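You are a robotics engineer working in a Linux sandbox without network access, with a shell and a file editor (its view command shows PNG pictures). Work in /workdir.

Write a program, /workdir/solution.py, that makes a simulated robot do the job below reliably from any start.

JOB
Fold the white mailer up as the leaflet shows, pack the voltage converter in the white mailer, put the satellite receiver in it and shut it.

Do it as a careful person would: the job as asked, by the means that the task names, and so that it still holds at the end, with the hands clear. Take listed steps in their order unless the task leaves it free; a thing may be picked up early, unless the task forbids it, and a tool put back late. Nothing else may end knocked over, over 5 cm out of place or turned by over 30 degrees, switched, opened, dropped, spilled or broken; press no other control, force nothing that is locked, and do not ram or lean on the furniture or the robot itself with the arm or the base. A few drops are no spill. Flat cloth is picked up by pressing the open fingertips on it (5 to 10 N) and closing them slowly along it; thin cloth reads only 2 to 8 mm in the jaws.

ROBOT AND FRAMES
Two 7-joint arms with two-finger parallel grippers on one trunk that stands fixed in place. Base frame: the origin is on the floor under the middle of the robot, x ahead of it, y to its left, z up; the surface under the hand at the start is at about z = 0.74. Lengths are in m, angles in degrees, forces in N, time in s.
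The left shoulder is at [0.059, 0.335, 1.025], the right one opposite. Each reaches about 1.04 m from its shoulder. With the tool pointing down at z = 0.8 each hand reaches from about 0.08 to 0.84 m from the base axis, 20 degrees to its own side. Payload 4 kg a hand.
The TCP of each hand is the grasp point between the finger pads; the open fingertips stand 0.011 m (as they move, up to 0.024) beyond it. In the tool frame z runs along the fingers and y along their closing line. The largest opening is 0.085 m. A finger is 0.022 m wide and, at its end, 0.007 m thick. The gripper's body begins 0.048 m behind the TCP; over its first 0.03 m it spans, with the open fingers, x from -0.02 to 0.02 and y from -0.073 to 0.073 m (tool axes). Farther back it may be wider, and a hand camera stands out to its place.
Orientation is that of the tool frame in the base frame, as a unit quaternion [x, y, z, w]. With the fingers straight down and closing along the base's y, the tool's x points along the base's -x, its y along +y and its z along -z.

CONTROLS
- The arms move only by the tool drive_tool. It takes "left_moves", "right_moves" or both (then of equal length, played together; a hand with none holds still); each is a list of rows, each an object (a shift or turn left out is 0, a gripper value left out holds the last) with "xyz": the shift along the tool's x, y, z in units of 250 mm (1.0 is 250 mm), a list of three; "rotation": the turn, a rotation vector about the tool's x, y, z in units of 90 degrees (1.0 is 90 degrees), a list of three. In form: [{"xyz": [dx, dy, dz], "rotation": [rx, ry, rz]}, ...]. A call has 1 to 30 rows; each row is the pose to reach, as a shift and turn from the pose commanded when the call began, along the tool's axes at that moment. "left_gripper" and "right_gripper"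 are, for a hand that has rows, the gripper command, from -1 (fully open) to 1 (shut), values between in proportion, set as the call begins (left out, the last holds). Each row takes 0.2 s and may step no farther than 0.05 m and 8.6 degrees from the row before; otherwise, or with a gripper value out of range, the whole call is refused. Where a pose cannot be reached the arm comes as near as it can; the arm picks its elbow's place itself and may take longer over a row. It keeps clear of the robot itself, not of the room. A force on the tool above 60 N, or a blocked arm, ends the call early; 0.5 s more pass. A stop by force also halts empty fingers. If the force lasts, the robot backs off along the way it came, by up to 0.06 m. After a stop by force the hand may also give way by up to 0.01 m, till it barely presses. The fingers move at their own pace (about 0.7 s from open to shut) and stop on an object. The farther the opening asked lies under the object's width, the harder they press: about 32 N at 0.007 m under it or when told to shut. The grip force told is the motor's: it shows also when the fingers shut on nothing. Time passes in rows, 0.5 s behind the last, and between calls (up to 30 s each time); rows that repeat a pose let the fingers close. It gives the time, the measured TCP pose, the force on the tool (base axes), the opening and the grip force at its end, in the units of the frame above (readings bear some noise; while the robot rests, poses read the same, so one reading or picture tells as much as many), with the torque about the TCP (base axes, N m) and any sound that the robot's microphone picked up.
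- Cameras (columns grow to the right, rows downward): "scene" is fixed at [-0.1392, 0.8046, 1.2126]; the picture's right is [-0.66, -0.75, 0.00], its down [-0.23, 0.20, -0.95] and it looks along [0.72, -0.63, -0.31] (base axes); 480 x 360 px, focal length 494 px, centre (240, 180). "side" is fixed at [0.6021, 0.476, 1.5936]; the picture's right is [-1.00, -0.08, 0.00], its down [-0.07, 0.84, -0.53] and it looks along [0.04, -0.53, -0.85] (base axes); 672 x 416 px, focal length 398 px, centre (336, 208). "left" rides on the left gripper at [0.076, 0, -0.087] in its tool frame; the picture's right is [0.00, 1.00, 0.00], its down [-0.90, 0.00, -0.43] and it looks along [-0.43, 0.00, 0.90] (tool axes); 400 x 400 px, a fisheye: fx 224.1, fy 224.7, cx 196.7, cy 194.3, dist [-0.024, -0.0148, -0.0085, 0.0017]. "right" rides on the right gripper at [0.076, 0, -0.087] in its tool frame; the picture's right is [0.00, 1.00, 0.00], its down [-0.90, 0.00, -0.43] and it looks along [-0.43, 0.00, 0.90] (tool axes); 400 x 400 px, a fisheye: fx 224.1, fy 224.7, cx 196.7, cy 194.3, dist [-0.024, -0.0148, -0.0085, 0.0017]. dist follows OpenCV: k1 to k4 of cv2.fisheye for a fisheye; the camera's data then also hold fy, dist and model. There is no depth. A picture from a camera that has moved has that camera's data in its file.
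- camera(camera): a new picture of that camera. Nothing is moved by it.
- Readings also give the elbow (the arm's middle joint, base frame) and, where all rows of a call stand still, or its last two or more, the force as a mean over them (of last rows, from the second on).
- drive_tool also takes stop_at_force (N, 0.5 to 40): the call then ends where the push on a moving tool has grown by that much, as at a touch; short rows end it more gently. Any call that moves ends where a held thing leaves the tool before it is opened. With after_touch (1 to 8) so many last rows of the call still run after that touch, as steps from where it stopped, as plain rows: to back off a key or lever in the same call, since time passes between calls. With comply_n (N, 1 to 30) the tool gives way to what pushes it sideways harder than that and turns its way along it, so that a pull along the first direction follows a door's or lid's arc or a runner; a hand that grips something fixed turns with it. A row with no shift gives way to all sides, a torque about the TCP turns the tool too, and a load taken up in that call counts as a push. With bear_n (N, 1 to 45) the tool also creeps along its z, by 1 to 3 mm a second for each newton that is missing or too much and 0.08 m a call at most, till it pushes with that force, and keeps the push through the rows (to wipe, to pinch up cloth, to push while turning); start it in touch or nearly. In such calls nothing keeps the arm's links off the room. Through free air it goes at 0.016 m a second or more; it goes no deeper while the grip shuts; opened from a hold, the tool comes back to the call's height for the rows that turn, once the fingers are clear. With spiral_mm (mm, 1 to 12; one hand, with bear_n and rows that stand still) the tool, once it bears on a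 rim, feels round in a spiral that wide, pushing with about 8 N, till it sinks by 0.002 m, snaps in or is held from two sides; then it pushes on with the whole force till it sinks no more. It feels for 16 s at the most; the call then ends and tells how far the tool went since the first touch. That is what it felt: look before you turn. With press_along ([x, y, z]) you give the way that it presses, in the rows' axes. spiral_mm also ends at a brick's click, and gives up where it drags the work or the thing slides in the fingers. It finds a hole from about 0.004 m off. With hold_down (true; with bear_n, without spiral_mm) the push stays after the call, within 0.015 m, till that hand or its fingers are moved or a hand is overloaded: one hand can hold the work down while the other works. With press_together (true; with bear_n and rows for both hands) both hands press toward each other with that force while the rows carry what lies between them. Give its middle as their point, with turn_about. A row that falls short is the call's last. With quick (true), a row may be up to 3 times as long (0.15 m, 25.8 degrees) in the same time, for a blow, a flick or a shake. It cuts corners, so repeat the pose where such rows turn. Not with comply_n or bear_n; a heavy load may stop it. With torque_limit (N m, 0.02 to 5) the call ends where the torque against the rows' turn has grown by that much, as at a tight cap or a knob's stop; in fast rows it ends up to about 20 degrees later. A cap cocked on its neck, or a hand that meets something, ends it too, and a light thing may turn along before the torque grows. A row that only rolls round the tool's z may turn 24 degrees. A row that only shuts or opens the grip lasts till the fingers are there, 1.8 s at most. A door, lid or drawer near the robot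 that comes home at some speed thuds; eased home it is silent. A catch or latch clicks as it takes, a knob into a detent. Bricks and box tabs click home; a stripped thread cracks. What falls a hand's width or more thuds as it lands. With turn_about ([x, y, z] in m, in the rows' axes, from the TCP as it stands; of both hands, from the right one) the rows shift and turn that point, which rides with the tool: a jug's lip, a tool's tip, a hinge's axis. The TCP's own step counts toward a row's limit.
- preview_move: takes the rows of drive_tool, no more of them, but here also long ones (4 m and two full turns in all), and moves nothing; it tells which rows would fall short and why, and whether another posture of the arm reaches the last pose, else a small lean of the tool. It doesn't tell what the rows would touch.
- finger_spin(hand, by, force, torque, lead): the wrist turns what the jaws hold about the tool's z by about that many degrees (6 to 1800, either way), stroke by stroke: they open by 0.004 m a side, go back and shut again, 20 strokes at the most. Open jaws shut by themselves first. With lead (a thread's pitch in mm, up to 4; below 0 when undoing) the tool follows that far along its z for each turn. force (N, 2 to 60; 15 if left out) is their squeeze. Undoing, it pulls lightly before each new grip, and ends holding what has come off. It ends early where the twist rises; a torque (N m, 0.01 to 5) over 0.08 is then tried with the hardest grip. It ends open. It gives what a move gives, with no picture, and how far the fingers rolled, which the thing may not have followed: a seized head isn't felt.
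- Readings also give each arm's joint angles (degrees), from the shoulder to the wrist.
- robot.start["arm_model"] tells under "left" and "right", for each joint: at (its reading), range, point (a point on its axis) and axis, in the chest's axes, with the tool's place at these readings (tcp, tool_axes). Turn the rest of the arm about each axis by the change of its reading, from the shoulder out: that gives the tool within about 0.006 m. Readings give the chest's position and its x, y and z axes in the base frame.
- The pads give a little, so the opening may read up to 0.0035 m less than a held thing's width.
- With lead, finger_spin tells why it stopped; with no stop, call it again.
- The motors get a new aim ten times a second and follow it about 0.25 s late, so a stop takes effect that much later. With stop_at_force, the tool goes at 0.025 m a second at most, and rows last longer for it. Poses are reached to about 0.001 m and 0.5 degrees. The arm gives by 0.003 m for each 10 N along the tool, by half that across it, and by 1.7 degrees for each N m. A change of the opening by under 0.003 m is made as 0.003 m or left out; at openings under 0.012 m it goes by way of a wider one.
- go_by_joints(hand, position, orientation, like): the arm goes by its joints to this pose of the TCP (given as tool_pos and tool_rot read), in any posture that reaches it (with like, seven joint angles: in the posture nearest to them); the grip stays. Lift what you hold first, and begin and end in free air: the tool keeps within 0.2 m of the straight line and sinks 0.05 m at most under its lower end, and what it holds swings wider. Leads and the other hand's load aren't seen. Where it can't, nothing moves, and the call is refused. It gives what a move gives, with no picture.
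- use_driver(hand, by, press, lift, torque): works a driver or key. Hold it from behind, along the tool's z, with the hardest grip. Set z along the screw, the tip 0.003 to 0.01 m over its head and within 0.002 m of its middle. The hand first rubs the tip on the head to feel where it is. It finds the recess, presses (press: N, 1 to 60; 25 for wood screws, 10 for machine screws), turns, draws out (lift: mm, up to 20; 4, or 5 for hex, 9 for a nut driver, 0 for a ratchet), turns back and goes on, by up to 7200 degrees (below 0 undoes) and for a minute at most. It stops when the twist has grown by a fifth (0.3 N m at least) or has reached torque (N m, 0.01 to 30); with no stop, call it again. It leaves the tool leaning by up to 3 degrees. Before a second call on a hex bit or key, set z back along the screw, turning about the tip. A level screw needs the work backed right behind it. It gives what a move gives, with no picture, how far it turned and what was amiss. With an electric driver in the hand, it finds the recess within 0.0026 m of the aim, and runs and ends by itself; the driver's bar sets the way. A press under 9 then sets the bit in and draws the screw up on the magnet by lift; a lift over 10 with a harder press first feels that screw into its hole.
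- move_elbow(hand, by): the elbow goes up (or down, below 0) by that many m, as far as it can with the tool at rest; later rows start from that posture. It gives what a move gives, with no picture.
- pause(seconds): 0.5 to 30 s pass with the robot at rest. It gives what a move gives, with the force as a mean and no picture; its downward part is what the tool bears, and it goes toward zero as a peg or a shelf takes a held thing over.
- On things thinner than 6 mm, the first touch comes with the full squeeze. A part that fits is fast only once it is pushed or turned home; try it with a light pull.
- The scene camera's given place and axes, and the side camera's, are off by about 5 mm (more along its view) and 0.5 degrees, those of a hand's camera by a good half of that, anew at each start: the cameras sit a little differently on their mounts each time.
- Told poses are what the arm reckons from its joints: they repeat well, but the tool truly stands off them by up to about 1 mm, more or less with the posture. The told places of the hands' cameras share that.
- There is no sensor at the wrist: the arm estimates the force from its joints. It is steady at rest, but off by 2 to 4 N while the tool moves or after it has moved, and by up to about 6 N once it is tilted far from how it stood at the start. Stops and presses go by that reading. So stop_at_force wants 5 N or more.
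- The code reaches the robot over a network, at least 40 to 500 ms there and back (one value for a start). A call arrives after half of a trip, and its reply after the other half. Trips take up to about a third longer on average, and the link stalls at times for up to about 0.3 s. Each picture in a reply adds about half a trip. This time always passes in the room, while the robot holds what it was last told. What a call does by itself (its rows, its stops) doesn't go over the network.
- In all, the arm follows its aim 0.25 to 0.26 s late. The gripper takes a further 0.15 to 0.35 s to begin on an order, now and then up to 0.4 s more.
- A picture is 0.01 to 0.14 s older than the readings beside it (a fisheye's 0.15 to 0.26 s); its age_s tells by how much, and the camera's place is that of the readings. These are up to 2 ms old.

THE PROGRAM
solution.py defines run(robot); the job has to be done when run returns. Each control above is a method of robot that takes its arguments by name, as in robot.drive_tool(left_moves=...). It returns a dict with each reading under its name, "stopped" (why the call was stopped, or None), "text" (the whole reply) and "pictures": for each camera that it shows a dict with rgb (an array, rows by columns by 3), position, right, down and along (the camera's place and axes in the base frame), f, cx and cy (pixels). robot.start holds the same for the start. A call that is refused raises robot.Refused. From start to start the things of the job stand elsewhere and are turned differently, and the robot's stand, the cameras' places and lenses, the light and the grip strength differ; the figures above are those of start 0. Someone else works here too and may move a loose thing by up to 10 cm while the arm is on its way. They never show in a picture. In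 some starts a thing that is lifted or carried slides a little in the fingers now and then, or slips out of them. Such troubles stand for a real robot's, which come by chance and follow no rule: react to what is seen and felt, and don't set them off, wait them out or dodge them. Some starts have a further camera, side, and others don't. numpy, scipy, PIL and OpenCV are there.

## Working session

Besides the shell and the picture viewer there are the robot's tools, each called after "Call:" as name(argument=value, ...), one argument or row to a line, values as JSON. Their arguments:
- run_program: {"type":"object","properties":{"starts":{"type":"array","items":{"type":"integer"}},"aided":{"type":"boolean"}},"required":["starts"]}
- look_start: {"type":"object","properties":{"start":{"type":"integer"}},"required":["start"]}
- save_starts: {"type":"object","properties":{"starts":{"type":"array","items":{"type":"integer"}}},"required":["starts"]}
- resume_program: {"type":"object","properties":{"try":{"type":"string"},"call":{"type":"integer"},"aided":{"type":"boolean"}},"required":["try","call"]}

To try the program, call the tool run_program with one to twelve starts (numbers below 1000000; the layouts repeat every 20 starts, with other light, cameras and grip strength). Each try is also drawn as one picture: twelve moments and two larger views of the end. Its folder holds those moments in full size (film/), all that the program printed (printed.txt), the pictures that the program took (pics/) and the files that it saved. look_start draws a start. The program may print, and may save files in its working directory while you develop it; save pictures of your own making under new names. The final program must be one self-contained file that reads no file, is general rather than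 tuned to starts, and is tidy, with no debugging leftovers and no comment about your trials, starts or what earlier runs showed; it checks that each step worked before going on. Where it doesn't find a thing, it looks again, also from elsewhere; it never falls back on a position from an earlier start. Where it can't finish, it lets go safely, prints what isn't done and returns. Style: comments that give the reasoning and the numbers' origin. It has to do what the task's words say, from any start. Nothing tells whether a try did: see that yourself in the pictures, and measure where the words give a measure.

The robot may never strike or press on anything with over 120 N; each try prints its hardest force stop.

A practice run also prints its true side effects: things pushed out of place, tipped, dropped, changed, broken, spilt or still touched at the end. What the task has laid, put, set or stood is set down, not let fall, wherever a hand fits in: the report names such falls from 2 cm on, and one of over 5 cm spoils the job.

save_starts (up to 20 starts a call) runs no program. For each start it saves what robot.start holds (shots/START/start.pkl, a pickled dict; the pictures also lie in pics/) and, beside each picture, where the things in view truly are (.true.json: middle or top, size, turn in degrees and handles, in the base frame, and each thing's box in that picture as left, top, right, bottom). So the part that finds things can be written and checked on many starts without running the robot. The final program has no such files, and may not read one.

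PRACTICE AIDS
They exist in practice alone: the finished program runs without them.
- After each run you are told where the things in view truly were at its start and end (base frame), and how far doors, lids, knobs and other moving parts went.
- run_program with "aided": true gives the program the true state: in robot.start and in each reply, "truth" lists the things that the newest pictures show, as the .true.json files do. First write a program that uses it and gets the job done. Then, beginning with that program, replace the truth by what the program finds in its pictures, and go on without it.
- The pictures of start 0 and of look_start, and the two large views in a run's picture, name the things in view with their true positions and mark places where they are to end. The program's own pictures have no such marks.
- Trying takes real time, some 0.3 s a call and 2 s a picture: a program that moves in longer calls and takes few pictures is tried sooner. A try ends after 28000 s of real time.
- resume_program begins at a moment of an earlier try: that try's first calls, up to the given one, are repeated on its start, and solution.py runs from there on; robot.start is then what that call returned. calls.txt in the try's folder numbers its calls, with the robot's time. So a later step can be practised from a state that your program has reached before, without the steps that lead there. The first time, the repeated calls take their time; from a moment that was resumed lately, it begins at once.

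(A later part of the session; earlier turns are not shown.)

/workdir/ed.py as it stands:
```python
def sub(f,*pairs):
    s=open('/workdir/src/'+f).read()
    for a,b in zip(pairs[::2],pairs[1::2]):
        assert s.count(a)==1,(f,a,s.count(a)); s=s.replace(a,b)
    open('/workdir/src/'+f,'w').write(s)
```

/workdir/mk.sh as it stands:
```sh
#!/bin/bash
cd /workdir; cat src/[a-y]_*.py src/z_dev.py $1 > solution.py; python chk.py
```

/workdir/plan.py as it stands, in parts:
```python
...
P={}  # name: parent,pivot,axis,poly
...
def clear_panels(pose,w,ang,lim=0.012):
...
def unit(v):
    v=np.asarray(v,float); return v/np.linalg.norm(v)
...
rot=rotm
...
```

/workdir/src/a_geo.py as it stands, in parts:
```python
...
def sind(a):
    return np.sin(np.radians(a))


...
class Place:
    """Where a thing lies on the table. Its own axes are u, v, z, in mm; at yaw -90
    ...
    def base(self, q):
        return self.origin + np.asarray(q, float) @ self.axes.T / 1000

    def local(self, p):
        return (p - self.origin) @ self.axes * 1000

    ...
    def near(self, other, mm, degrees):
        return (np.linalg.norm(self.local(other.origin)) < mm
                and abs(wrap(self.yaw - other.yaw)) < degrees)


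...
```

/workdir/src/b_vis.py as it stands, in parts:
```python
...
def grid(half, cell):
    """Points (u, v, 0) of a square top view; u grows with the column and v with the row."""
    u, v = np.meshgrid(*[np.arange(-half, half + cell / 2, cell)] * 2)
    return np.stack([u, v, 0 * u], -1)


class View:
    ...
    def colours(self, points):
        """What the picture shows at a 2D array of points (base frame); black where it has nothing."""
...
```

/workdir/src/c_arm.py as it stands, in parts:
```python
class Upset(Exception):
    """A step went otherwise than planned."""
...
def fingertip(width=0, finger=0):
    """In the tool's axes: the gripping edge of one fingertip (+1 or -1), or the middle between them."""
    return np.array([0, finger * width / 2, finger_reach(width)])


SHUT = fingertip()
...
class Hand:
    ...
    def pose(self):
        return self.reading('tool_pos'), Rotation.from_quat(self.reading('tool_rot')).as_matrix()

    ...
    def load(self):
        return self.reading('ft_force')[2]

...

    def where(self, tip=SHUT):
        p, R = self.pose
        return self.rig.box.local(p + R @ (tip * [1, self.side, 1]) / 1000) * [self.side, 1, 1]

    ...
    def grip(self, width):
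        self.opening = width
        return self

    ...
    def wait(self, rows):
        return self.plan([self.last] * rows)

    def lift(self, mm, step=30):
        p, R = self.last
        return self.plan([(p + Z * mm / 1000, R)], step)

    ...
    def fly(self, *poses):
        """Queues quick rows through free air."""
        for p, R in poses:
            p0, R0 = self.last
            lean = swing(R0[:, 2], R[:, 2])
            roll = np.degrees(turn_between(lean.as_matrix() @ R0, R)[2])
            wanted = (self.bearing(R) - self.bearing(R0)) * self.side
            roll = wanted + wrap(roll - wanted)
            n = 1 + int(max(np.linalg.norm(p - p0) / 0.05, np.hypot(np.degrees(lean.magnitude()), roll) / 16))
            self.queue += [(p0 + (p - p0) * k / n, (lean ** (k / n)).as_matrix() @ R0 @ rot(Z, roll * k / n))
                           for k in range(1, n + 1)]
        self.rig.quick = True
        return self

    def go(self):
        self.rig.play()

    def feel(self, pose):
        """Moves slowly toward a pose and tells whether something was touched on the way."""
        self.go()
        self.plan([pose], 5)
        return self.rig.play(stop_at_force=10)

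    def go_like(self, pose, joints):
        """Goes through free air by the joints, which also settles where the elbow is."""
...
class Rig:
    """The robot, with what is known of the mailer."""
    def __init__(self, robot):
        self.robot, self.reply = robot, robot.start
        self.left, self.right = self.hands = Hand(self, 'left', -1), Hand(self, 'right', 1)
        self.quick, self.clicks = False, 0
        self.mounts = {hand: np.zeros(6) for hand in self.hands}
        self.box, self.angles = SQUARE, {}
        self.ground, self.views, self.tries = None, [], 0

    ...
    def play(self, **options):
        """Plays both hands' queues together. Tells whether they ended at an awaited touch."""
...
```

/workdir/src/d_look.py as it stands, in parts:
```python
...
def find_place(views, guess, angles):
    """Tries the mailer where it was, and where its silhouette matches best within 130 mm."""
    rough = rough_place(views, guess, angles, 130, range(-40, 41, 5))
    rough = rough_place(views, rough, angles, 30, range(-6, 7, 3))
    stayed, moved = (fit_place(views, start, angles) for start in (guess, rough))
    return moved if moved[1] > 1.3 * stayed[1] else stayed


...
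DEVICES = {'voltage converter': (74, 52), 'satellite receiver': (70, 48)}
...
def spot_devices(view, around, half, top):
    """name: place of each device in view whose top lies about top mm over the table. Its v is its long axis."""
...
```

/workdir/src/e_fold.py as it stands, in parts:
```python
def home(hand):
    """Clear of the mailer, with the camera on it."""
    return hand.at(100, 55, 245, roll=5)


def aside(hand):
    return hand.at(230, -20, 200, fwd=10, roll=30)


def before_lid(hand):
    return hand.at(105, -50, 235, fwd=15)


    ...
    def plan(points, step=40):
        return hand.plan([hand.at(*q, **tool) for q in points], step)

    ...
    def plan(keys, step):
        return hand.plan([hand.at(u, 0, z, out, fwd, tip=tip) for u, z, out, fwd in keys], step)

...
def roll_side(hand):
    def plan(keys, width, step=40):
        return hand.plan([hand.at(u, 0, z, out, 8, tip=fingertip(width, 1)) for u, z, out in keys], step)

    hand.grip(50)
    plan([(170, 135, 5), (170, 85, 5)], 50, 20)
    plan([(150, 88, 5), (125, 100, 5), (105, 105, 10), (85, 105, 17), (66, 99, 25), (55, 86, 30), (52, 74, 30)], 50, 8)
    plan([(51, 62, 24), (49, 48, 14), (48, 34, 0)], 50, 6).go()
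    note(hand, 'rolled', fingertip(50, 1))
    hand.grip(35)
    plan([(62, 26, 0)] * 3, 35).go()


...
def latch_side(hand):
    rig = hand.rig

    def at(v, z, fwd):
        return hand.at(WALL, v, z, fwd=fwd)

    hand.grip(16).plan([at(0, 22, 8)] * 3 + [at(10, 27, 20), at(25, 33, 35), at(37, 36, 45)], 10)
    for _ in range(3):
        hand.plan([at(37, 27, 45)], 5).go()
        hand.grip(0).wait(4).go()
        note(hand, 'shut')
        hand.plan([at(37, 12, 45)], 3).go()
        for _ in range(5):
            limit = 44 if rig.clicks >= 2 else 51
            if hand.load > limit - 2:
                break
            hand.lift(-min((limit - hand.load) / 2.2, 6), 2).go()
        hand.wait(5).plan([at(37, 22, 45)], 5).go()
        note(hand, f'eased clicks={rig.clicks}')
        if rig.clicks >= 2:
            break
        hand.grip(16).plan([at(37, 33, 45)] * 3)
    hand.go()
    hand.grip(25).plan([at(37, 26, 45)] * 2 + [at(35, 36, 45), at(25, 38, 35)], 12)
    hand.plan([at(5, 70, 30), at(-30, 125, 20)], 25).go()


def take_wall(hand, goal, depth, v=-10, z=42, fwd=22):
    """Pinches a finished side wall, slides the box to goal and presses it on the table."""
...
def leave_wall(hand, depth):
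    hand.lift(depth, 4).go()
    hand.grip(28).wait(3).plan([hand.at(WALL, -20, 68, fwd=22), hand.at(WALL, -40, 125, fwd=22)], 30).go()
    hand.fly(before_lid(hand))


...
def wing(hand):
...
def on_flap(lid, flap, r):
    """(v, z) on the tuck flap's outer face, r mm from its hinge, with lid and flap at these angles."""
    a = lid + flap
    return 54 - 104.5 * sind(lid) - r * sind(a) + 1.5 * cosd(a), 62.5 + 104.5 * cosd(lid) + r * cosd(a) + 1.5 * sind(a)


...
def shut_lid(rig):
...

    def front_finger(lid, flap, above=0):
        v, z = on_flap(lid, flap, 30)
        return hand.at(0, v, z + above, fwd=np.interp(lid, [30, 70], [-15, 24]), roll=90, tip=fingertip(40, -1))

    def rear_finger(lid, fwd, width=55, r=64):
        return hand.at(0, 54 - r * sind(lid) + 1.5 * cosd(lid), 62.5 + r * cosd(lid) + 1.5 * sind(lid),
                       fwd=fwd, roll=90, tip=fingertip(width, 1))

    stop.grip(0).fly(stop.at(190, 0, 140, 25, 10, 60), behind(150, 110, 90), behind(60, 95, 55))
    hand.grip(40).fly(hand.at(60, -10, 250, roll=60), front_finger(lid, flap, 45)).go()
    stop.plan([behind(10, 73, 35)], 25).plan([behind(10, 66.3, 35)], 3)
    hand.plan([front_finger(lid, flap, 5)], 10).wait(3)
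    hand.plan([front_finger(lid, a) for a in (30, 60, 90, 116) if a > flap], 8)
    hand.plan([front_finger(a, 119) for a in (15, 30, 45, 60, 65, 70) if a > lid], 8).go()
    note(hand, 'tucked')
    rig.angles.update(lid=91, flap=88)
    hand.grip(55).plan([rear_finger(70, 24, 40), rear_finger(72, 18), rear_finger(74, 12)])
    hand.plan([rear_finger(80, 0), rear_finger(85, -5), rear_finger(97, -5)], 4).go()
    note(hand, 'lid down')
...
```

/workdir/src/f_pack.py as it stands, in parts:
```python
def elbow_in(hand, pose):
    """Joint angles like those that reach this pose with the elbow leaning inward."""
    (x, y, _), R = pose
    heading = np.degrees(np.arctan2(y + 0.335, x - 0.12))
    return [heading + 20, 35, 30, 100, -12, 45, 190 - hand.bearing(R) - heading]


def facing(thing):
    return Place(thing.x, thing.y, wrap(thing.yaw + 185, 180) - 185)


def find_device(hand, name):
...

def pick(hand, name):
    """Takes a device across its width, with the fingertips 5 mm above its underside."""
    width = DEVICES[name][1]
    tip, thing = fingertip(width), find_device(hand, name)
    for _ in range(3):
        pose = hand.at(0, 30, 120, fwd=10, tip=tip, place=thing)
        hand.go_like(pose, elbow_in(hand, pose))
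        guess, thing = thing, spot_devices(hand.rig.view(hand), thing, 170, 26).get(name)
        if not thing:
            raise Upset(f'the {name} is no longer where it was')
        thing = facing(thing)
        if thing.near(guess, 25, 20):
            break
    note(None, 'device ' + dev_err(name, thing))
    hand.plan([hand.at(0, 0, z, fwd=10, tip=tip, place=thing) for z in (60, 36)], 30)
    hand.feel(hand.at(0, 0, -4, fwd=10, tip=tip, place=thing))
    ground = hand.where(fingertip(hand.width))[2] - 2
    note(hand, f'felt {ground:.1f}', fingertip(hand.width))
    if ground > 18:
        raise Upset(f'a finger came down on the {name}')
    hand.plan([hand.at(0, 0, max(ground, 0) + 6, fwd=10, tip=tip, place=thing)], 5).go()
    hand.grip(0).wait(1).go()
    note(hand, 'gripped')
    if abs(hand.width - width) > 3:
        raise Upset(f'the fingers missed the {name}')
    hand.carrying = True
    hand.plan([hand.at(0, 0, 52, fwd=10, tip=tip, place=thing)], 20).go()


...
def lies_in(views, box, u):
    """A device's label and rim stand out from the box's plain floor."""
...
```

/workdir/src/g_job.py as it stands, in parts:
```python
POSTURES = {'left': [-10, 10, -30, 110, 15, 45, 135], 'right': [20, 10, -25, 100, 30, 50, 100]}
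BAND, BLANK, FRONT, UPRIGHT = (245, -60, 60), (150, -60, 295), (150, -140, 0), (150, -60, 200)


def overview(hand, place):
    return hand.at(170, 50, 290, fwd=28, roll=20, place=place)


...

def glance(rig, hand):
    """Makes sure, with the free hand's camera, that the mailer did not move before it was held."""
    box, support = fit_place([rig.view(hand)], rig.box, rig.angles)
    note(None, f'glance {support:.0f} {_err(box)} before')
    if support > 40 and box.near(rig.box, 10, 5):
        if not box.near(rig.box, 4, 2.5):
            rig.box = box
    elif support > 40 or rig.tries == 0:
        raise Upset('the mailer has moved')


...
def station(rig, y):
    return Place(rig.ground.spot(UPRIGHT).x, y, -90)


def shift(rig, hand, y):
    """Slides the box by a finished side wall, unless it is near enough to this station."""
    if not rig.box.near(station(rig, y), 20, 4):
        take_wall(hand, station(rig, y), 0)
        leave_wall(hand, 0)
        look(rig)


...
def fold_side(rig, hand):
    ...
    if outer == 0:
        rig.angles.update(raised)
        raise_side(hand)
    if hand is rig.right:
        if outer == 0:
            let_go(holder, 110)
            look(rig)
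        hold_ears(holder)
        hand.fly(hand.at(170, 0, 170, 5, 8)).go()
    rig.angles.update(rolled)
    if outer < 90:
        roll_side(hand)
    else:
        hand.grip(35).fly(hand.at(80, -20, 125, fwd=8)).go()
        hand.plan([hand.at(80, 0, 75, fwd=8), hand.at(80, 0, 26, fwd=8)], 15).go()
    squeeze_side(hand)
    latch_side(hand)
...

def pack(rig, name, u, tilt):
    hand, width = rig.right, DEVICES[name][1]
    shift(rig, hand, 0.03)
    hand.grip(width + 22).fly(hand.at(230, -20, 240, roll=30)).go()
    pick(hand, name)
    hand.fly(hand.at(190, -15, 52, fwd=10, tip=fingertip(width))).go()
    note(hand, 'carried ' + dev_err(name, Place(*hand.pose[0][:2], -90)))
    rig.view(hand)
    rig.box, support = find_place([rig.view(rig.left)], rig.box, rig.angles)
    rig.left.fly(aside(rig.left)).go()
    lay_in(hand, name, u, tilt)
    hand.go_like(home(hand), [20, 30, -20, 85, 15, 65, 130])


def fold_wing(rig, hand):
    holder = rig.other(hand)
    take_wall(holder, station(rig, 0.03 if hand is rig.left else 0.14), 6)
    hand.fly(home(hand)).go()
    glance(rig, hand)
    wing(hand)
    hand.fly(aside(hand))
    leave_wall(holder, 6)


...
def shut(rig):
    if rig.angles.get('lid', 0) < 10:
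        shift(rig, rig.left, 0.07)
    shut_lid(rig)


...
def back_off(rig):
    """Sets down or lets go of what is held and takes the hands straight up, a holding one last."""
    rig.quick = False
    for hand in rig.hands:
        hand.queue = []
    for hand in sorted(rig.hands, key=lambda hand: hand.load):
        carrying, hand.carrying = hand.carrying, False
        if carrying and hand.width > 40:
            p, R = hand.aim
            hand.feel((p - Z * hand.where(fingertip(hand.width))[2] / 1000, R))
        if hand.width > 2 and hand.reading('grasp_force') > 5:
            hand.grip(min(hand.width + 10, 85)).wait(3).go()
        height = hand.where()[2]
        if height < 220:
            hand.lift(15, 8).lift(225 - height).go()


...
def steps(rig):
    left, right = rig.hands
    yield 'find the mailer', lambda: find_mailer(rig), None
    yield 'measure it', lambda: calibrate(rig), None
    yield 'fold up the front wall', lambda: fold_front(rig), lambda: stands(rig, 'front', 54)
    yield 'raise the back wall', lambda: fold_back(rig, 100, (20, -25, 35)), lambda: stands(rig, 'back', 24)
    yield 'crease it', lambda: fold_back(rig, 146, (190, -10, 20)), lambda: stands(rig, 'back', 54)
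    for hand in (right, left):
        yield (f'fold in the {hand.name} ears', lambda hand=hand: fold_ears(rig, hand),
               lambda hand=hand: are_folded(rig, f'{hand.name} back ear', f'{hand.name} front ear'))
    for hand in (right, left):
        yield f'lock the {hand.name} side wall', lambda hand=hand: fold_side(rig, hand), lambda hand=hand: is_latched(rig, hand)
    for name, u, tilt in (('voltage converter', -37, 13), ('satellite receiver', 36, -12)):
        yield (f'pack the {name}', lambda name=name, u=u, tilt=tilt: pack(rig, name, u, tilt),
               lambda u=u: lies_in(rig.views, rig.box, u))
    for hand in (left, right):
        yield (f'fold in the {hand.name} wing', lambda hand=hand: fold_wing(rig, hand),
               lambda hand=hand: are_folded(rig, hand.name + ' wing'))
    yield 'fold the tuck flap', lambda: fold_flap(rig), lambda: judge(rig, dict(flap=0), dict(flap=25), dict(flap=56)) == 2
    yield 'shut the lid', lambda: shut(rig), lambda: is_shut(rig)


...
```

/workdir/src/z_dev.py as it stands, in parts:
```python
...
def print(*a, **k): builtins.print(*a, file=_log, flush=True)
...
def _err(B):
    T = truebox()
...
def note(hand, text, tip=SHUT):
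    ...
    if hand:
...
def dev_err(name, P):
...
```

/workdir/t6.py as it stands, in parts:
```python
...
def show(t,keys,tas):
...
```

```bash
cd /workdir; cat > /tmp/e.py <<'EOF'
from ed import sub
sub('c_arm.py',
"""    def where(self, tip=SHUT):""", '''    def in_reach(self, pose):
        """Leans a pose toward the shoulder, about the fingertips, till the wrist is within the arm's length."""
        p, R = pose
        shoulder, tips = np.array([0.059, -0.335 * self.side, 1.025]), p + R @ SHUT / 1000
        for lean in range(0, 40, 2):
            leaned = rot(unit(np.cross(tips - shoulder, Z)), lean) @ R
            if np.linalg.norm(tips - 0.334 * leaned[:, 2] - shoulder) < 0.715:
                break
        return tips - leaned @ SHUT / 1000, leaned

    def where(self, tip=SHUT):''')
s=open('/workdir/src/f_pack.py').read()
i=s.index('def pick(')
s=s[:i]+'''def pick(hand, name, thing):
    """Takes a device across its width, with the fingertips 5 mm above its underside."""
    width = DEVICES[name][1]

    def over(v, z):
        return hand.in_reach(hand.at(0, v, z, fwd=10, tip=fingertip(width), place=thing))

    for _ in range(3):
        hand.go_like(over(30, 120), elbow_in(hand, over(30, 120)))
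        guess, thing = thing, spot_devices(hand.rig.view(hand), thing, 170, 26).get(name)
        if not thing:
            raise Upset(f'the {name} is no longer where it was')
        thing = facing(thing)
        if thing.near(guess, 25, 20):
            break
    note(None, 'device ' + dev_err(name, thing))
    hand.plan([over(0, 60), over(0, 36)], 30)
    hand.feel(over(0, -4))
    ground = min(hand.where(fingertip(hand.width, finger))[2] for finger in (-1, 1)) - 2
    note(hand, f'felt {ground:.1f}', fingertip(hand.width))
    if ground > 18:
        raise Upset(f'a finger came down on the {name}')
    hand.plan([over(0, max(ground, 0) + 6)], 5).go()
    hand.grip(0).wait(1).go()
    note(hand, 'gripped')
    if abs(hand.width - width) > 3:
        raise Upset(f'the fingers missed the {name}')
    hand.carrying = True
    hand.plan([over(0, 52)], 20).go()


def carry(hand, name):
    """Brings a device beside the box, low over the table and well clear of the lid's wing."""
    tip = fingertip(DEVICES[name][1])
    v = np.clip(hand.where()[1], -15, 120)
    hand.fly(*[hand.at(*key, 55, fwd=10, tip=tip) for key in ((255, v), (255, -15), (200, -15))]).go()


def lay_in(hand, name, u):
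    rig, width, tilt = hand.rig, DEVICES[name][1], -u / 3
    tip = fingertip(width)

    def at(part, v, z):
        p, R = hand.at(u * part, v, z, fwd=10, tip=tip)
        R = rig.box.axes @ rot(Y, tilt) @ rig.box.axes.T @ R
        return rig.box.base([u * part, v, z]) - R @ tip / 1000, R

    hand.plan([hand.at(180, -12, 97, fwd=10, tip=tip), hand.at(100, -12, 97, fwd=10, tip=tip), at(0.6, -8, 97)])
    hand.plan([at(0.7, -2, 60), at(1, 3, 38)], 20)
    hand.feel(at(1, 3, 9 + width / 2 * sind(abs(tilt))))
    note(hand, 'set ' + dev_err(name, rig.box), tip)
    if abs(hand.width - width) > 3:
        raise Upset(f'the {name} slipped out')
    hand.carrying = False
    hand.grip(width + 5).wait(2).go()
    hand.plan([at(0.95, 3, 38), at(0.7, -2, 60), at(0.6, -8, 110), hand.at(120, -30, 160, fwd=10, tip=tip)], 30).go()


def pattern(views, box, u):
    """How much the brightness varies along u at this spot in the box. A device's label and rim give
    0.05 and more, the bare floor under 0.02; the shadows of the lid and walls run along u."""
    contrasts = []
    for view in views[:2]:
        light = np.log(view.colours(box.base(grid(30, 1)[:, 8:-8] + [u, 3, 21])).sum(-1) + 10)
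        detail = cv2.GaussianBlur(light, (0, 0), 1) - cv2.GaussianBlur(light, (0, 0), 4, sigmaY=1)
        contrasts.append(detail[8:-8, 8:-8].std())
    note(None, f'contrast {np.round(contrasts, 3)}')
    return max(contrasts)
'''
open('/workdir/src/f_pack.py','w').write(s)
s=open('/workdir/src/g_job.py').read()
i,j=s.index('def pack('),s.index('def fold_wing(')
s=s[:i]+'''def pack(rig, name):
    hand = rig.right
    if rig.tries == 0:
        rig.slot = min((-37, 36), key=lambda u: pattern(rig.views, rig.box, u) - 0.02 * (u < 0))

    def go_beside():
        hand.grip(DEVICES[name][1] + 22).fly(hand.at(230, -20, 240, roll=30)).go()

    go_beside()
    thing = find_device(hand, name)
    if shift(rig, rig.left, np.clip(thing.y + 0.235, 0.03, 0.16)):
        go_beside()
    pick(hand, name, thing)
    carry(hand, name)
    note(hand, 'carried ' + dev_err(name, Place(*hand.pose[0][:2], -90)))
    box, support = find_place([rig.view(rig.left)], rig.box, rig.angles)
    note(None, f'left look {support:.0f} {_err(box)} before')
    if support > 60 and not box.near(rig.box, 4, 2.5):
        rig.box = box
    rig.left.fly(aside(rig.left)).go()
    lay_in(hand, name, rig.slot)
    hand.go_like(home(hand), [20, 30, -20, 85, 15, 65, 130])


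def is_packed(rig, name):
    seen = [spot_devices(view, rig.box, 100, 21).get(name) for view in rig.views]
    inside = any((np.abs(rig.box.local(thing.origin)) < [70, 35, 1]).all() for thing in seen if thing)
    return inside or pattern(rig.views, rig.box, rig.slot) > 0.032


'''+s[j:]
i,j=s.index('def overview('),s.index('def glance(')
s=s[:i]+'''def overview(hand, place=None):
    return hand.at(170, 50, 290, fwd=28, roll=20, place=place)


def rear_view(hand):
    return hand.at(130, 90, 230, out=25, roll=90)


def look(rig):
    """Finds the mailer anew with both cameras, adding views from elsewhere while few of its edges show."""
    for _ in range(3):
        rig.views = []
        for vantage in (home, rear_view, overview):
            for hand in rig.hands:
                hand.fly(vantage(hand))
            rig.play()
            rig.views += [rig.view(hand) for hand in rig.hands]
            box, support = find_place(rig.views, rig.box, rig.angles)
            note(None, f'look {support:.0f} {_err(box)} before')
            if support > 130:
                break
        if support < 70:
            break
        steady, rig.box = box.near(rig.box, 15, 6), box
        if steady:
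            for hand in rig.hands:
                hand.fly(home(hand))
            rig.play()
            return
    raise Upset('the mailer is not to be seen')


'''+s[j:]
open('/workdir/src/g_job.py','w').write(s)
sub('g_job.py',
"(150, -60, 200)", "(150, -75, 200)",
"""    if not rig.box.near(station(rig, y), 20, 4):
        take_wall(hand, station(rig, y), 0)
        leave_wall(hand, 0)
        look(rig)
""", """    if rig.box.near(station(rig, y), 20, 4):
        return False
    take_wall(hand, station(rig, y), 0)
    leave_wall(hand, 0)
    look(rig)
    return True
""",
"shift(rig, rig.left, 0.07)", "shift(rig, rig.left, 0.02)",
"""    for name, u, tilt in (('voltage converter', -37, 13), ('satellite receiver', 36, -12)):
        yield (f'pack the {name}', lambda name=name, u=u, tilt=tilt: pack(rig, name, u, tilt),
               lambda u=u: lies_in(rig.views, rig.box, u))
""", """    for name in DEVICES:
        yield f'pack the {name}', lambda name=name: pack(rig, name), lambda name=name: is_packed(rig, name)
""",
"""            hand.lift(15, 8).lift(225 - height).go()
""", """            p, R = hand.lift(15, 8).last
            hand.plan([hand.in_reach((p + Z * (225 - height) / 1000, R))], 30).go()
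""")
sub('c_arm.py', "self.ground, self.views, self.tries = None, [], 0", "self.ground, self.views, self.tries, self.slot = None, [], 0, 0",
"""            n = 1 + int(max(np.linalg.norm(p - p0) / 0.05, np.hypot(np.degrees(lean.magnitude()), roll) / 16))
""", """            n = int(np.ceil(max(np.linalg.norm(p - p0) / 0.05, np.hypot(np.degrees(lean.magnitude()), roll) / 16) - 1e-6))
""",
"""        self.rig.quick = True
        return self""", """        self.rig.quick = bool(self.queue) or self.rig.quick
        return self""")
sub('e_fold.py',
"plan([(170, 135, 5), (170, 85, 5)], 50, 20)", "plan([(190, 135, 5), (190, 78, 5)], 50, 20)",
"plan([(150, 88, 5), (125, 100, 5)", "plan([(170, 80, 5), (150, 88, 5), (125, 100, 5)",
"""    hand.grip(40).fly(hand.at(60, -10, 250, roll=60), front_finger(lid, flap, 45)).go()
""", """    hand.grip(40).fly(hand.at(60, -10, 250, roll=60), front_finger(lid, flap, 40, 12)).go()
""",
"""    def front_finger(lid, flap, above=0):
        v, z = on_flap(lid, flap, 30)
        return hand.at(0, v, z + above, fwd=np.interp(lid, [30, 70], [-15, 24]), roll""", """    def front_finger(lid, flap, above=0, fwd=0):
        v, z = on_flap(lid, flap, 30)
        return hand.at(0, v, z + above, fwd=fwd + np.interp(lid, [30, 70], [-15, 24]), roll""")
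sub('g_job.py', "hand.fly(hand.at(170, 0, 170, 5, 8)).go()", "hand.fly(hand.at(190, 0, 170, 5, 8)).go()")
EOF
python /tmp/e.py; ./mk.sh
cat > t33.py <<'EOF'
# clearance of quick rows against the true panels
import sys,pickle,numpy as np,glob
from plan import clear_panels
from scipy.spatial.transform import Rotation as Rt
K={'front wall':'F','back wall':'B','lid':'L','tuck flap':'T'}
for s in('right','left'):
    K.update({s+' outer wall':s[0]+'O',s+' wall top':s[0]+'T',s+' inner wall':s[0]+'I',s+' front ear':s[0]+'F',s+' back ear':s[0]+'B',s+' lid wing':s[0]+'W'})
f=open(f'runs/{sys.argv[1]}/trace.pkl','rb'); T=[]
try:
    while 1: T.append(pickle.load(f))
except EOFError: pass
for t in T:
    if not t['args'].get('quick'): continue
    ang={K[k[13:]]:v for k,v in t['was'][0].items()}; x,y,yaw=t['box']; A=Rt.from_euler('z',yaw,degrees=True).as_matrix()
    for i,h in enumerate(('left','right')):
        rows=t['args'].get(h+'_moves')
        if not rows: continue
        p0,R0=t['aims'][i]; P=[(p0,R0)]+[(p0+R0@np.array(r['xyz'])*0.25,R0@Rt.from_rotvec(np.array(r['rotation'])*np.pi/2).as_matrix()) for r in rows]
        worst=None
        for (a,Ra),(b,Rb) in zip(P,P[1:]):
            if np.allclose(a,b) and np.allclose(Ra,Rb): continue
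            for k in (0.5,1):
                p=a+(b-a)*k; R=Ra@Rt.from_rotvec(Rt.from_matrix(Ra.T@Rb).as_rotvec()*k).as_matrix()
                q=A.T@(p-[x,y,0.74]); c=clear_panels((q,A.T@R),max(t['was'][1][i],t['widths'][i])/1000,ang,0.012)
                if c:
                    m=min(float(z.split('=')[1]) for z in c.split())
                    if not worst or m<worst[0]: worst=m,c,np.round(q*1000).astype(int).tolist()
        if worst: print(t['n'],h,worst[1],worst[2])
EOF
for s in 43 54; do timeout 500 python t33.py 070_start$s > /tmp/c$s.txt & done; wait; cat /tmp/c43.txt; echo; cat /tmp/c54.txt
```

```text
34 left floor:pad+=-5.3 floor:back+=-6.3 B:pad+=11.5 B:spring+=10.9 lO:coup+=11.8 table:coup+=7.6 [-33, 30, 8]
56 left floor:pad+=-4.3 floor:back+=-6.7 F:spring+=11.8 lF:base=10.5 table:coup+=7.8 [-28, -25, 8]
66 left lI:pad-=-4.9 lI:back+=-4.6 [-191, -10, 12]
66 right T:pad+=9.1 [111, 77, 218]
82 left floor:pad-=-4.5 floor:back+=-6.3 table:coup+=8.6 [-28, 0, 9]
98 right floor:pad-=-4.7 floor:back-=-6.4 rF:base=3.6 rB:base=6.9 [37, 0, 7]
111 left floor:pad+=-4.8 floor:back+=2.9 lF:base=10.5 [-37, 0, 19]
136 left L:coup-=-0.8 lF:pad+=-4.4 lF:back+=0.1 lB:pad-=-4.4 lB:back-=3.9 lW:coup-=-0.6 [-88, 1, 71]
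136 right T:pad+=8.0 [98, 32, 239]
173 left T:pad-=5.0 T:back-=11.0 [-98, 32, 239]
232 right F:spring+=11.1 rO:pad-=0.2 rO:back-=2.1 rT:pad+=-0.3 rT:back+=2.1 rI:pad+=-0.3 rI:back+=1.7 rF:pad-=3.2 rF:back-=5.2 rB:pad-=5.6 [90, -19, 60]
249 left F:spring-=11.2 lO:pad-=2.4 lO:back-=4.4 lT:pad-=-4.3 lT:back-=-1.7 lI:pad-=-4.3 lI:back-=-2.2 lF:pad-=-1.1 lF:back-=1.0 lB:pad-=3.5 [-94, -19, 60]
264 left F:spring-=11.0 T:mount=6.1 lO:pad+=-0.2 lO:back+=1.8 lT:pad+=-0.2 lT:back+=2.1 lI:pad-=0.1 lI:back-=2.0 lF:pad+=3.2 lF:back+=5.2 lB:pad+=5.3 lW:base=3.4 [-90, -19, 60]

38 left floor:pad-=-4.7 floor:back+=-5.9 B:pad+=11.5 table:coup+=10.4 [-33, 30, 11]
59 left floor:pad+=-4.9 floor:back+=-5.6 lF:base=11.4 table:coup+=11.2 [-28, -25, 11]
69 left lI:pad-=-5.3 lI:back+=-3.5 [-191, -10, 13]
90 left floor:pad-=-5.1 floor:back+=-5.7 table:coup+=10.4 [-28, 0, 11]
106 right floor:pad-=-4.8 floor:back-=-6.6 rF:base=3.5 rB:base=6.3 [37, 0, 8]
119 left floor:pad+=-4.9 floor:back+=3.3 lF:base=10.7 [-37, 0, 20]
149 left L:coup-=5.7 lF:pad+=-4.3 lF:back+=-0.7 lB:pad-=-4.4 lB:back-=3.6 lW:coup-=5.8 [-88, 1, 71]
240 right F:spring+=10.4 rO:pad-=-0.1 rO:back-=1.8 rT:pad-=-0.1 rT:back-=2.2 rI:pad+=0.1 rI:back+=2.0 rF:pad-=3.2 rF:back-=5.1 rB:pad-=5.6 [90, -19, 60]
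257 left F:spring-=10.4 lO:pad+=0.2 lO:back+=2.1 lT:pad-=-0.3 lT:back-=2.1 lI:pad-=-0.3 lI:back-=1.7 lF:pad+=3.2 lF:back+=5.1 lB:pad+=5.6 [-90, -19, 60]
273 left F:spring-=10.5 lO:pad+=0.2 lO:back+=2.1 lT:pad-=-0.3 lT:back-=2.1 lI:pad-=-0.3 lI:back-=1.7 lF:pad+=3.2 lF:back+=5.1 lB:pad+=5.2 [-90, -19, 60]
```

```bash
cd /workdir; cat > /tmp/e.py <<'EOF'
from ed import sub
sub('e_fold.py', "    hand.plan([at(5, 70, 30), at(-30, 125, 20)], 25).go()\n", "    hand.plan([at(5, 70, 30), at(-30, 125, 20)], 25).go()\n    hand.fly(before_lid(hand)).go()\n")
EOF
python /tmp/e.py; ./mk.sh; python - <<'EOF'
exec(open('/workdir/vt.py').read().split("if __name__")[0])
class R: start=pickle.load(open('/workdir/shots/4/start.pkl','rb'))
rig=Rig(R); h=rig.right
for yaw in (-100,-180,-236,-270):
    th=Place(0.777,-0.254,yaw); p,Rm=h.in_reach(h.at(0,0,18,fwd=10,place=th)); print(yaw,np.round(np.degrees(np.arcsin(Rm[:,2]@th.axes[:,:2])),1))
h.fly(h.aim); print(h.queue,rig.quick)
EOF
```

```text
-100 [ 0. 10.]
-180 [-3.9  9.6]
-236 [-5.5 -0.6]
-270 [ 1.3 -1.9]
[] False
```

Call:
run_program(
  starts=[40,41,45,49,56,44,46,47,48,50],
  aided=true,
)

```text
start 40: the program ran to its end; ended at 417 s after 200 calls; force stops 0; side effects: none; picture: runs/071_start40/film.png
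truly, at the start (base frame, m): white mailer middle [0.619, 0.128, 0.741], turned -125.0 degrees; voltage converter middle [0.763, -0.26, 0.761], turned 34.0 degrees; white mailer inside top [0.622, 0.126, 0.743], turned -125.0 degrees; satellite receiver middle [0.711, -0.183, 0.761], turned 34.0 degrees; white mailer front wall middle [0.55, 0.176, 0.741], turned to 0.0 degrees (shut 90.0, open 0.0); white mailer right front ear middle [0.486, 0.082, 0.741], turned to -0.0 degrees (shut 90.0, open 0.0); white mailer left front ear middle [0.616, 0.269, 0.741], turned to -0.0 degrees (shut 90.0, open 0.0); white mailer right outer wall middle [0.548, 0.026, 0.741], turned to -0.0 degrees (shut 90.0, open 0.0); white mailer right wall top middle [0.529, -0.001, 0.741], turned to 0.0 degrees (shut 90.0, open 0.0); white mailer left outer wall middle [0.69, 0.23, 0.741], turned to -0.0 degrees (shut 90.0, open 0.0); white mailer back wall middle [0.689, 0.08, 0.741], turned to -0.0 degrees (shut 90.0, open 0.0); white mailer right inner wall middle [0.51, -0.029, 0.741], turned to 0.0 degrees (shut 90.0, open 0.0); white mailer left wall top middle [0.709, 0.258, 0.741], turned to 0.0 degrees (shut 90.0, open 0.0); white mailer right back ear middle [0.623, -0.012, 0.741], turned to 0.0 degrees (shut 90.0, open 0.0); white mailer left back ear middle [0.752, 0.174, 0.741], turned to 0.0 degrees (shut 90.0, open 0.0); white mailer left inner wall middle [0.728, 0.285, 0.741], turned to 0.0 degrees (shut 90.0, open 0.0)
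truly, at the end (base frame, m): white mailer middle [0.509, 0.086, 0.741], turned -90.0 degrees; voltage converter middle [0.763, -0.26, 0.761], turned 34.0 degrees; white mailer inside top [0.513, 0.086, 0.743], turned -90.0 degrees; satellite receiver middle [0.711, -0.183, 0.761], turned 34.0 degrees; white mailer left lid wing middle [0.631, 0.191, 0.833], turned to 0.0 degrees (shut 90.0, open 0.0); white mailer tuck flap middle [0.678, 0.086, 0.896], turned to -0.0 degrees (shut 90.0, open 0.0); white mailer right lid wing middle [0.631, -0.018, 0.833], turned to 1.4 degrees (shut 90.0, open 0.0); white mailer lid middle [0.631, 0.086, 0.833], turned to 0.7 degrees (shut 90.0, open 0.0); white mailer left back ear middle [0.561, 0.178, 0.779], turned to 85.3 degrees (shut 90.0, open 0.0); white mailer right back ear middle [0.562, -0.006, 0.779], turned to 84.9 degrees (shut 90.0, open 0.0); white mailer left front ear middle [0.459, 0.177, 0.779], turned to 87.2 degrees (shut 90.0, open 0.0); white mailer right front ear middle [0.46, -0.006, 0.779], turned to 86.1 degrees (shut 90.0, open 0.0); white mailer back wall middle [0.582, 0.086, 0.766], turned to 53.1 degrees (shut 90.0, open 0.0); white mailer left outer wall middle [0.509, 0.21, 0.742], turned to 0.0 degrees (shut 90.0, open 0.0); white mailer right outer wall middle [0.51, -0.038, 0.742], turned to 0.3 degrees (shut 90.0, open 0.0); white mailer left wall top middle [0.509, 0.244, 0.742], turned to -0.5 degrees (shut 90.0, open 0.0)
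truly, parts that move: white mailer front wall turns from 90 (shut) to 0 (open) degrees: 0 at the start, 0 to 133.9 on the way, 57.3 at the end; white mailer right front ear turns from 90 (shut) to 0 (open) degrees: -0 at the start, -0 to 168.8 on the way, 86.1 at the end; white mailer left front ear turns from 90 (shut) to 0 (open) degrees: -0 at the start, -0 to 170.9 on the way, 87.2 at the end; white mailer right outer wall turns from 90 (shut) to 0 (open) degrees: -0 at the start, -0 to 11.4 on the way, 0.3 at the end; white mailer right wall top turns from 90 (shut) to 0 (open) degrees: 0 at the start, 0 to 28.7 on the way, 25.8 at the end; white mailer left outer wall turns from 90 (shut) to 0 (open) degrees: -0 at the start, -0 to 0.1 on the way, 0 at the end; white mailer back wall turns from 90 (shut) to 0 (open) degrees: -0 at the start, -0 to 94.6 on the way, 53.1 at the end; white mailer right inner wall turns from 90 (shut) to 0 (open) degrees: 0 at the start, 0 to 15.8 on the way, 1.4 at the end

start 41: the program ran to its end; ended at 673 s after 319 calls; force stops 0; side effects: none; picture: runs/071_start41/film.png
truly, at the start (base frame, m): white mailer middle [0.512, 0.056, 0.741], turned -76.0 degrees; voltage converter middle [0.772, -0.283, 0.761], turned 105.0 degrees; white mailer inside top [0.516, 0.057, 0.743], turned -76.0 degrees; satellite receiver middle [0.682, -0.307, 0.761], turned 105.0 degrees; white mailer front wall middle [0.431, 0.036, 0.741], turned to 0.0 degrees (shut 90.0, open 0.0); white mailer left front ear middle [0.405, 0.147, 0.741], turned to -0.0 degrees (shut 90.0, open 0.0); white mailer right inner wall middle [0.558, -0.13, 0.741], turned to 0.0 degrees (shut 90.0, open 0.0); white mailer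 left outer wall middle [0.483, 0.176, 0.741], turned to -0.0 degrees (shut 90.0, open 0.0); white mailer left wall top middle [0.475, 0.209, 0.741], turned to 0.0 degrees (shut 90.0, open 0.0); white mailer right wall top middle [0.55, -0.097, 0.741], turned to 0.0 degrees (shut 90.0, open 0.0); white mailer back wall middle [0.595, 0.076, 0.741], turned to -0.0 degrees (shut 90.0, open 0.0); white mailer left back ear middle [0.566, 0.186, 0.741], turned to 0.0 degrees (shut 90.0, open 0.0); white mailer left inner wall middle [0.467, 0.242, 0.741], turned to 0.0 degrees (shut 90.0, open 0.0); small work board middle [0.727, -0.295, 0.746], turned 105.0 degrees; white mailer right front ear middle [0.459, -0.074, 0.741], turned to -0.0 degrees (shut 90.0, open 0.0); white mailer right outer wall middle [0.542, -0.064, 0.741], turned to -0.0 degrees (shut 90.0, open 0.0)
truly, at the end (base frame, m): white mailer middle [0.478, 0.019, 0.741], turned -90.0 degrees; voltage converter middle [0.484, 0.062, 0.752], turned 179.0 degrees; white mailer inside top [0.482, 0.019, 0.743], turned -90.0 degrees; satellite receiver middle [0.481, -0.003, 0.752], turned -179.0 degrees; white mailer left wall top middle [0.477, 0.11, 0.803], turned to 88.7 degrees (shut 90.0, open 0.0); white mailer right wall top middle [0.478, -0.071, 0.803], turned to 87.4 degrees (shut 90.0, open 0.0); white mailer lid middle [0.478, 0.019, 0.8], turned to 91.4 degrees (shut 90.0, open 0.0); white mailer left lid wing middle [0.478, 0.1, 0.778], turned to 93.0 degrees (shut 90.0, open 0.0); white mailer right lid wing middle [0.479, -0.061, 0.778], turned to 93.1 degrees (shut 90.0, open 0.0); white mailer left back ear middle [0.507, 0.11, 0.77], turned to 89.5 degrees (shut 90.0, open 0.0);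 white mailer right back ear middle [0.508, -0.071, 0.77], turned to 89.5 degrees (shut 90.0, open 0.0); white mailer left inner wall middle [0.477, 0.106, 0.773], turned to 90.6 degrees (shut 90.0, open 0.0); white mailer right inner wall middle [0.478, -0.067, 0.773], turned to 91.9 degrees (shut 90.0, open 0.0); white mailer left outer wall middle [0.477, 0.113, 0.772], turned to 89.5 degrees (shut 90.0, open 0.0); white mailer right outer wall middle [0.478, -0.074, 0.772], turned to 89.6 degrees (shut 90.0, open 0.0); white mailer left front ear middle [0.447, 0.109, 0.771], turned to 89.5 degrees (shut 90.0, open 0.0)
truly, parts that move: white mailer front wall turns from 90 (shut) to 0 (open) degrees: 0 at the start, 0 to 134.3 on the way, 89.2 at the end; white mailer left front ear turns from 90 (shut) to 0 (open) degrees: -0 at the start, -0.3 to 170.9 on the way, 89.5 at the end; white mailer right inner wall turns from 90 (shut) to 0 (open) degrees: 0 at the start, 0 to 108.9 on the way, 91.9 at the end; white mailer left outer wall turns from 90 (shut) to 0 (open) degrees: -0 at the start, -0 to 90.4 on the way, 89.5 at the end; white mailer left wall top turns from 90 (shut) to 0 (open) degrees: 0 at the start, -0.5 to 99.3 on the way, 88.7 at the end; white mailer right wall top turns from 90 (shut) to 0 (open) degrees: 0 at the start, 0 to 98.8 on the way, 87.4 at the end; white mailer back wall turns from 90 (shut) to 0 (open) degrees: -0 at the start, -0 to 91.4 on the way, 91.2 at the end; white mailer left back ear turns from 90 (shut) to 0 (open) degrees: 0 at the start, -1.3 to 166.6 on the way, 89.5 at the end

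start 45: the program ran to its end; ended at 587 s after 327 calls; force stops 0; side effects: none; picture: runs/071_start45/film.png
truly, at the start (base frame, m): white mailer middle [0.464, 0.137, 0.741], turned -36.0 degrees; voltage converter middle [0.644, -0.366, 0.761], turned -16.0 degrees; white mailer inside top [0.467, 0.14, 0.743], turned -36.0 degrees; satellite receiver middle [0.67, -0.276, 0.761], turned -16.0 degrees; white mailer back wall middle [0.514, 0.205, 0.741], turned to -0.0 degrees (shut 90.0, open 0.0); white mailer lid middle [0.563, 0.272, 0.741], turned to -0.0 degrees (shut 90.0, open 0.0); white mailer left back ear middle [0.422, 0.271, 0.741], turned to 0.0 degrees (shut 90.0, open 0.0); white mailer right back ear middle [0.605, 0.136, 0.741], turned to 0.0 degrees (shut 90.0, open 0.0); white mailer left lid wing middle [0.479, 0.334, 0.741], turned to 0.0 degrees (shut 90.0, open 0.0); white mailer right lid wing middle [0.648, 0.21, 0.741], turned to 0.0 degrees (shut 90.0, open 0.0); white mailer left outer wall middle [0.364, 0.21, 0.741], turned to -0.0 degrees (shut 90.0, open 0.0); white mailer right outer wall middle [0.564, 0.063, 0.741], turned to -0.0 degrees (shut 90.0, open 0.0); white mailer front wall middle [0.414, 0.069, 0.741], turned to 0.0 degrees (shut 90.0, open 0.0); white mailer left wall top middle [0.337, 0.23, 0.741], turned to -0.0 degrees (shut 90.0, open 0.0); white mailer tuck flap middle [0.61, 0.335, 0.741], turned to -0.0 degrees (shut 90.0, open 0.0); white mailer right wall top middle [0.592, 0.043, 0.741], turned to 0.0 degrees (shut 90.0, open 0.0)
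truly, at the end (base frame, m): white mailer middle [0.493, 0.021, 0.741], turned -91.0 degrees; voltage converter middle [0.494, 0.063, 0.752], turned 0.0 degrees; white mailer inside top [0.497, 0.021, 0.743], turned -91.0 degrees; satellite receiver middle [0.493, 0.002, 0.752], turned -2.0 degrees; white mailer left wall top middle [0.494, 0.111, 0.803], turned to 83.5 degrees (shut 90.0, open 0.0); white mailer right wall top middle [0.491, -0.069, 0.803], turned to 83.7 degrees (shut 90.0, open 0.0); white mailer lid middle [0.493, 0.021, 0.8], turned to 91.3 degrees (shut 90.0, open 0.0); white mailer left lid wing middle [0.494, 0.101, 0.778], turned to 93.8 degrees (shut 90.0, open 0.0); white mailer right lid wing middle [0.493, -0.061, 0.778], turned to 92.0 degrees (shut 90.0, open 0.0); white mailer left back ear middle [0.523, 0.11, 0.77], turned to 89.5 degrees (shut 90.0, open 0.0); white mailer right back ear middle [0.521, -0.07, 0.77], turned to 89.5 degrees (shut 90.0, open 0.0); white mailer left inner wall middle [0.494, 0.107, 0.773], turned to 95.8 degrees (shut 90.0, open 0.0); white mailer right inner wall middle [0.492, -0.066, 0.773], turned to 95.6 degrees (shut 90.0, open 0.0); white mailer left outer wall middle [0.494, 0.114, 0.772], turned to 89.6 degrees (shut 90.0, open 0.0); white mailer right outer wall middle [0.491, -0.073, 0.772], turned to 89.6 degrees (shut 90.0, open 0.0); white mailer left front ear middle [0.463, 0.111, 0.771], turned to 89.5 degrees (shut 90.0, open 0.0)
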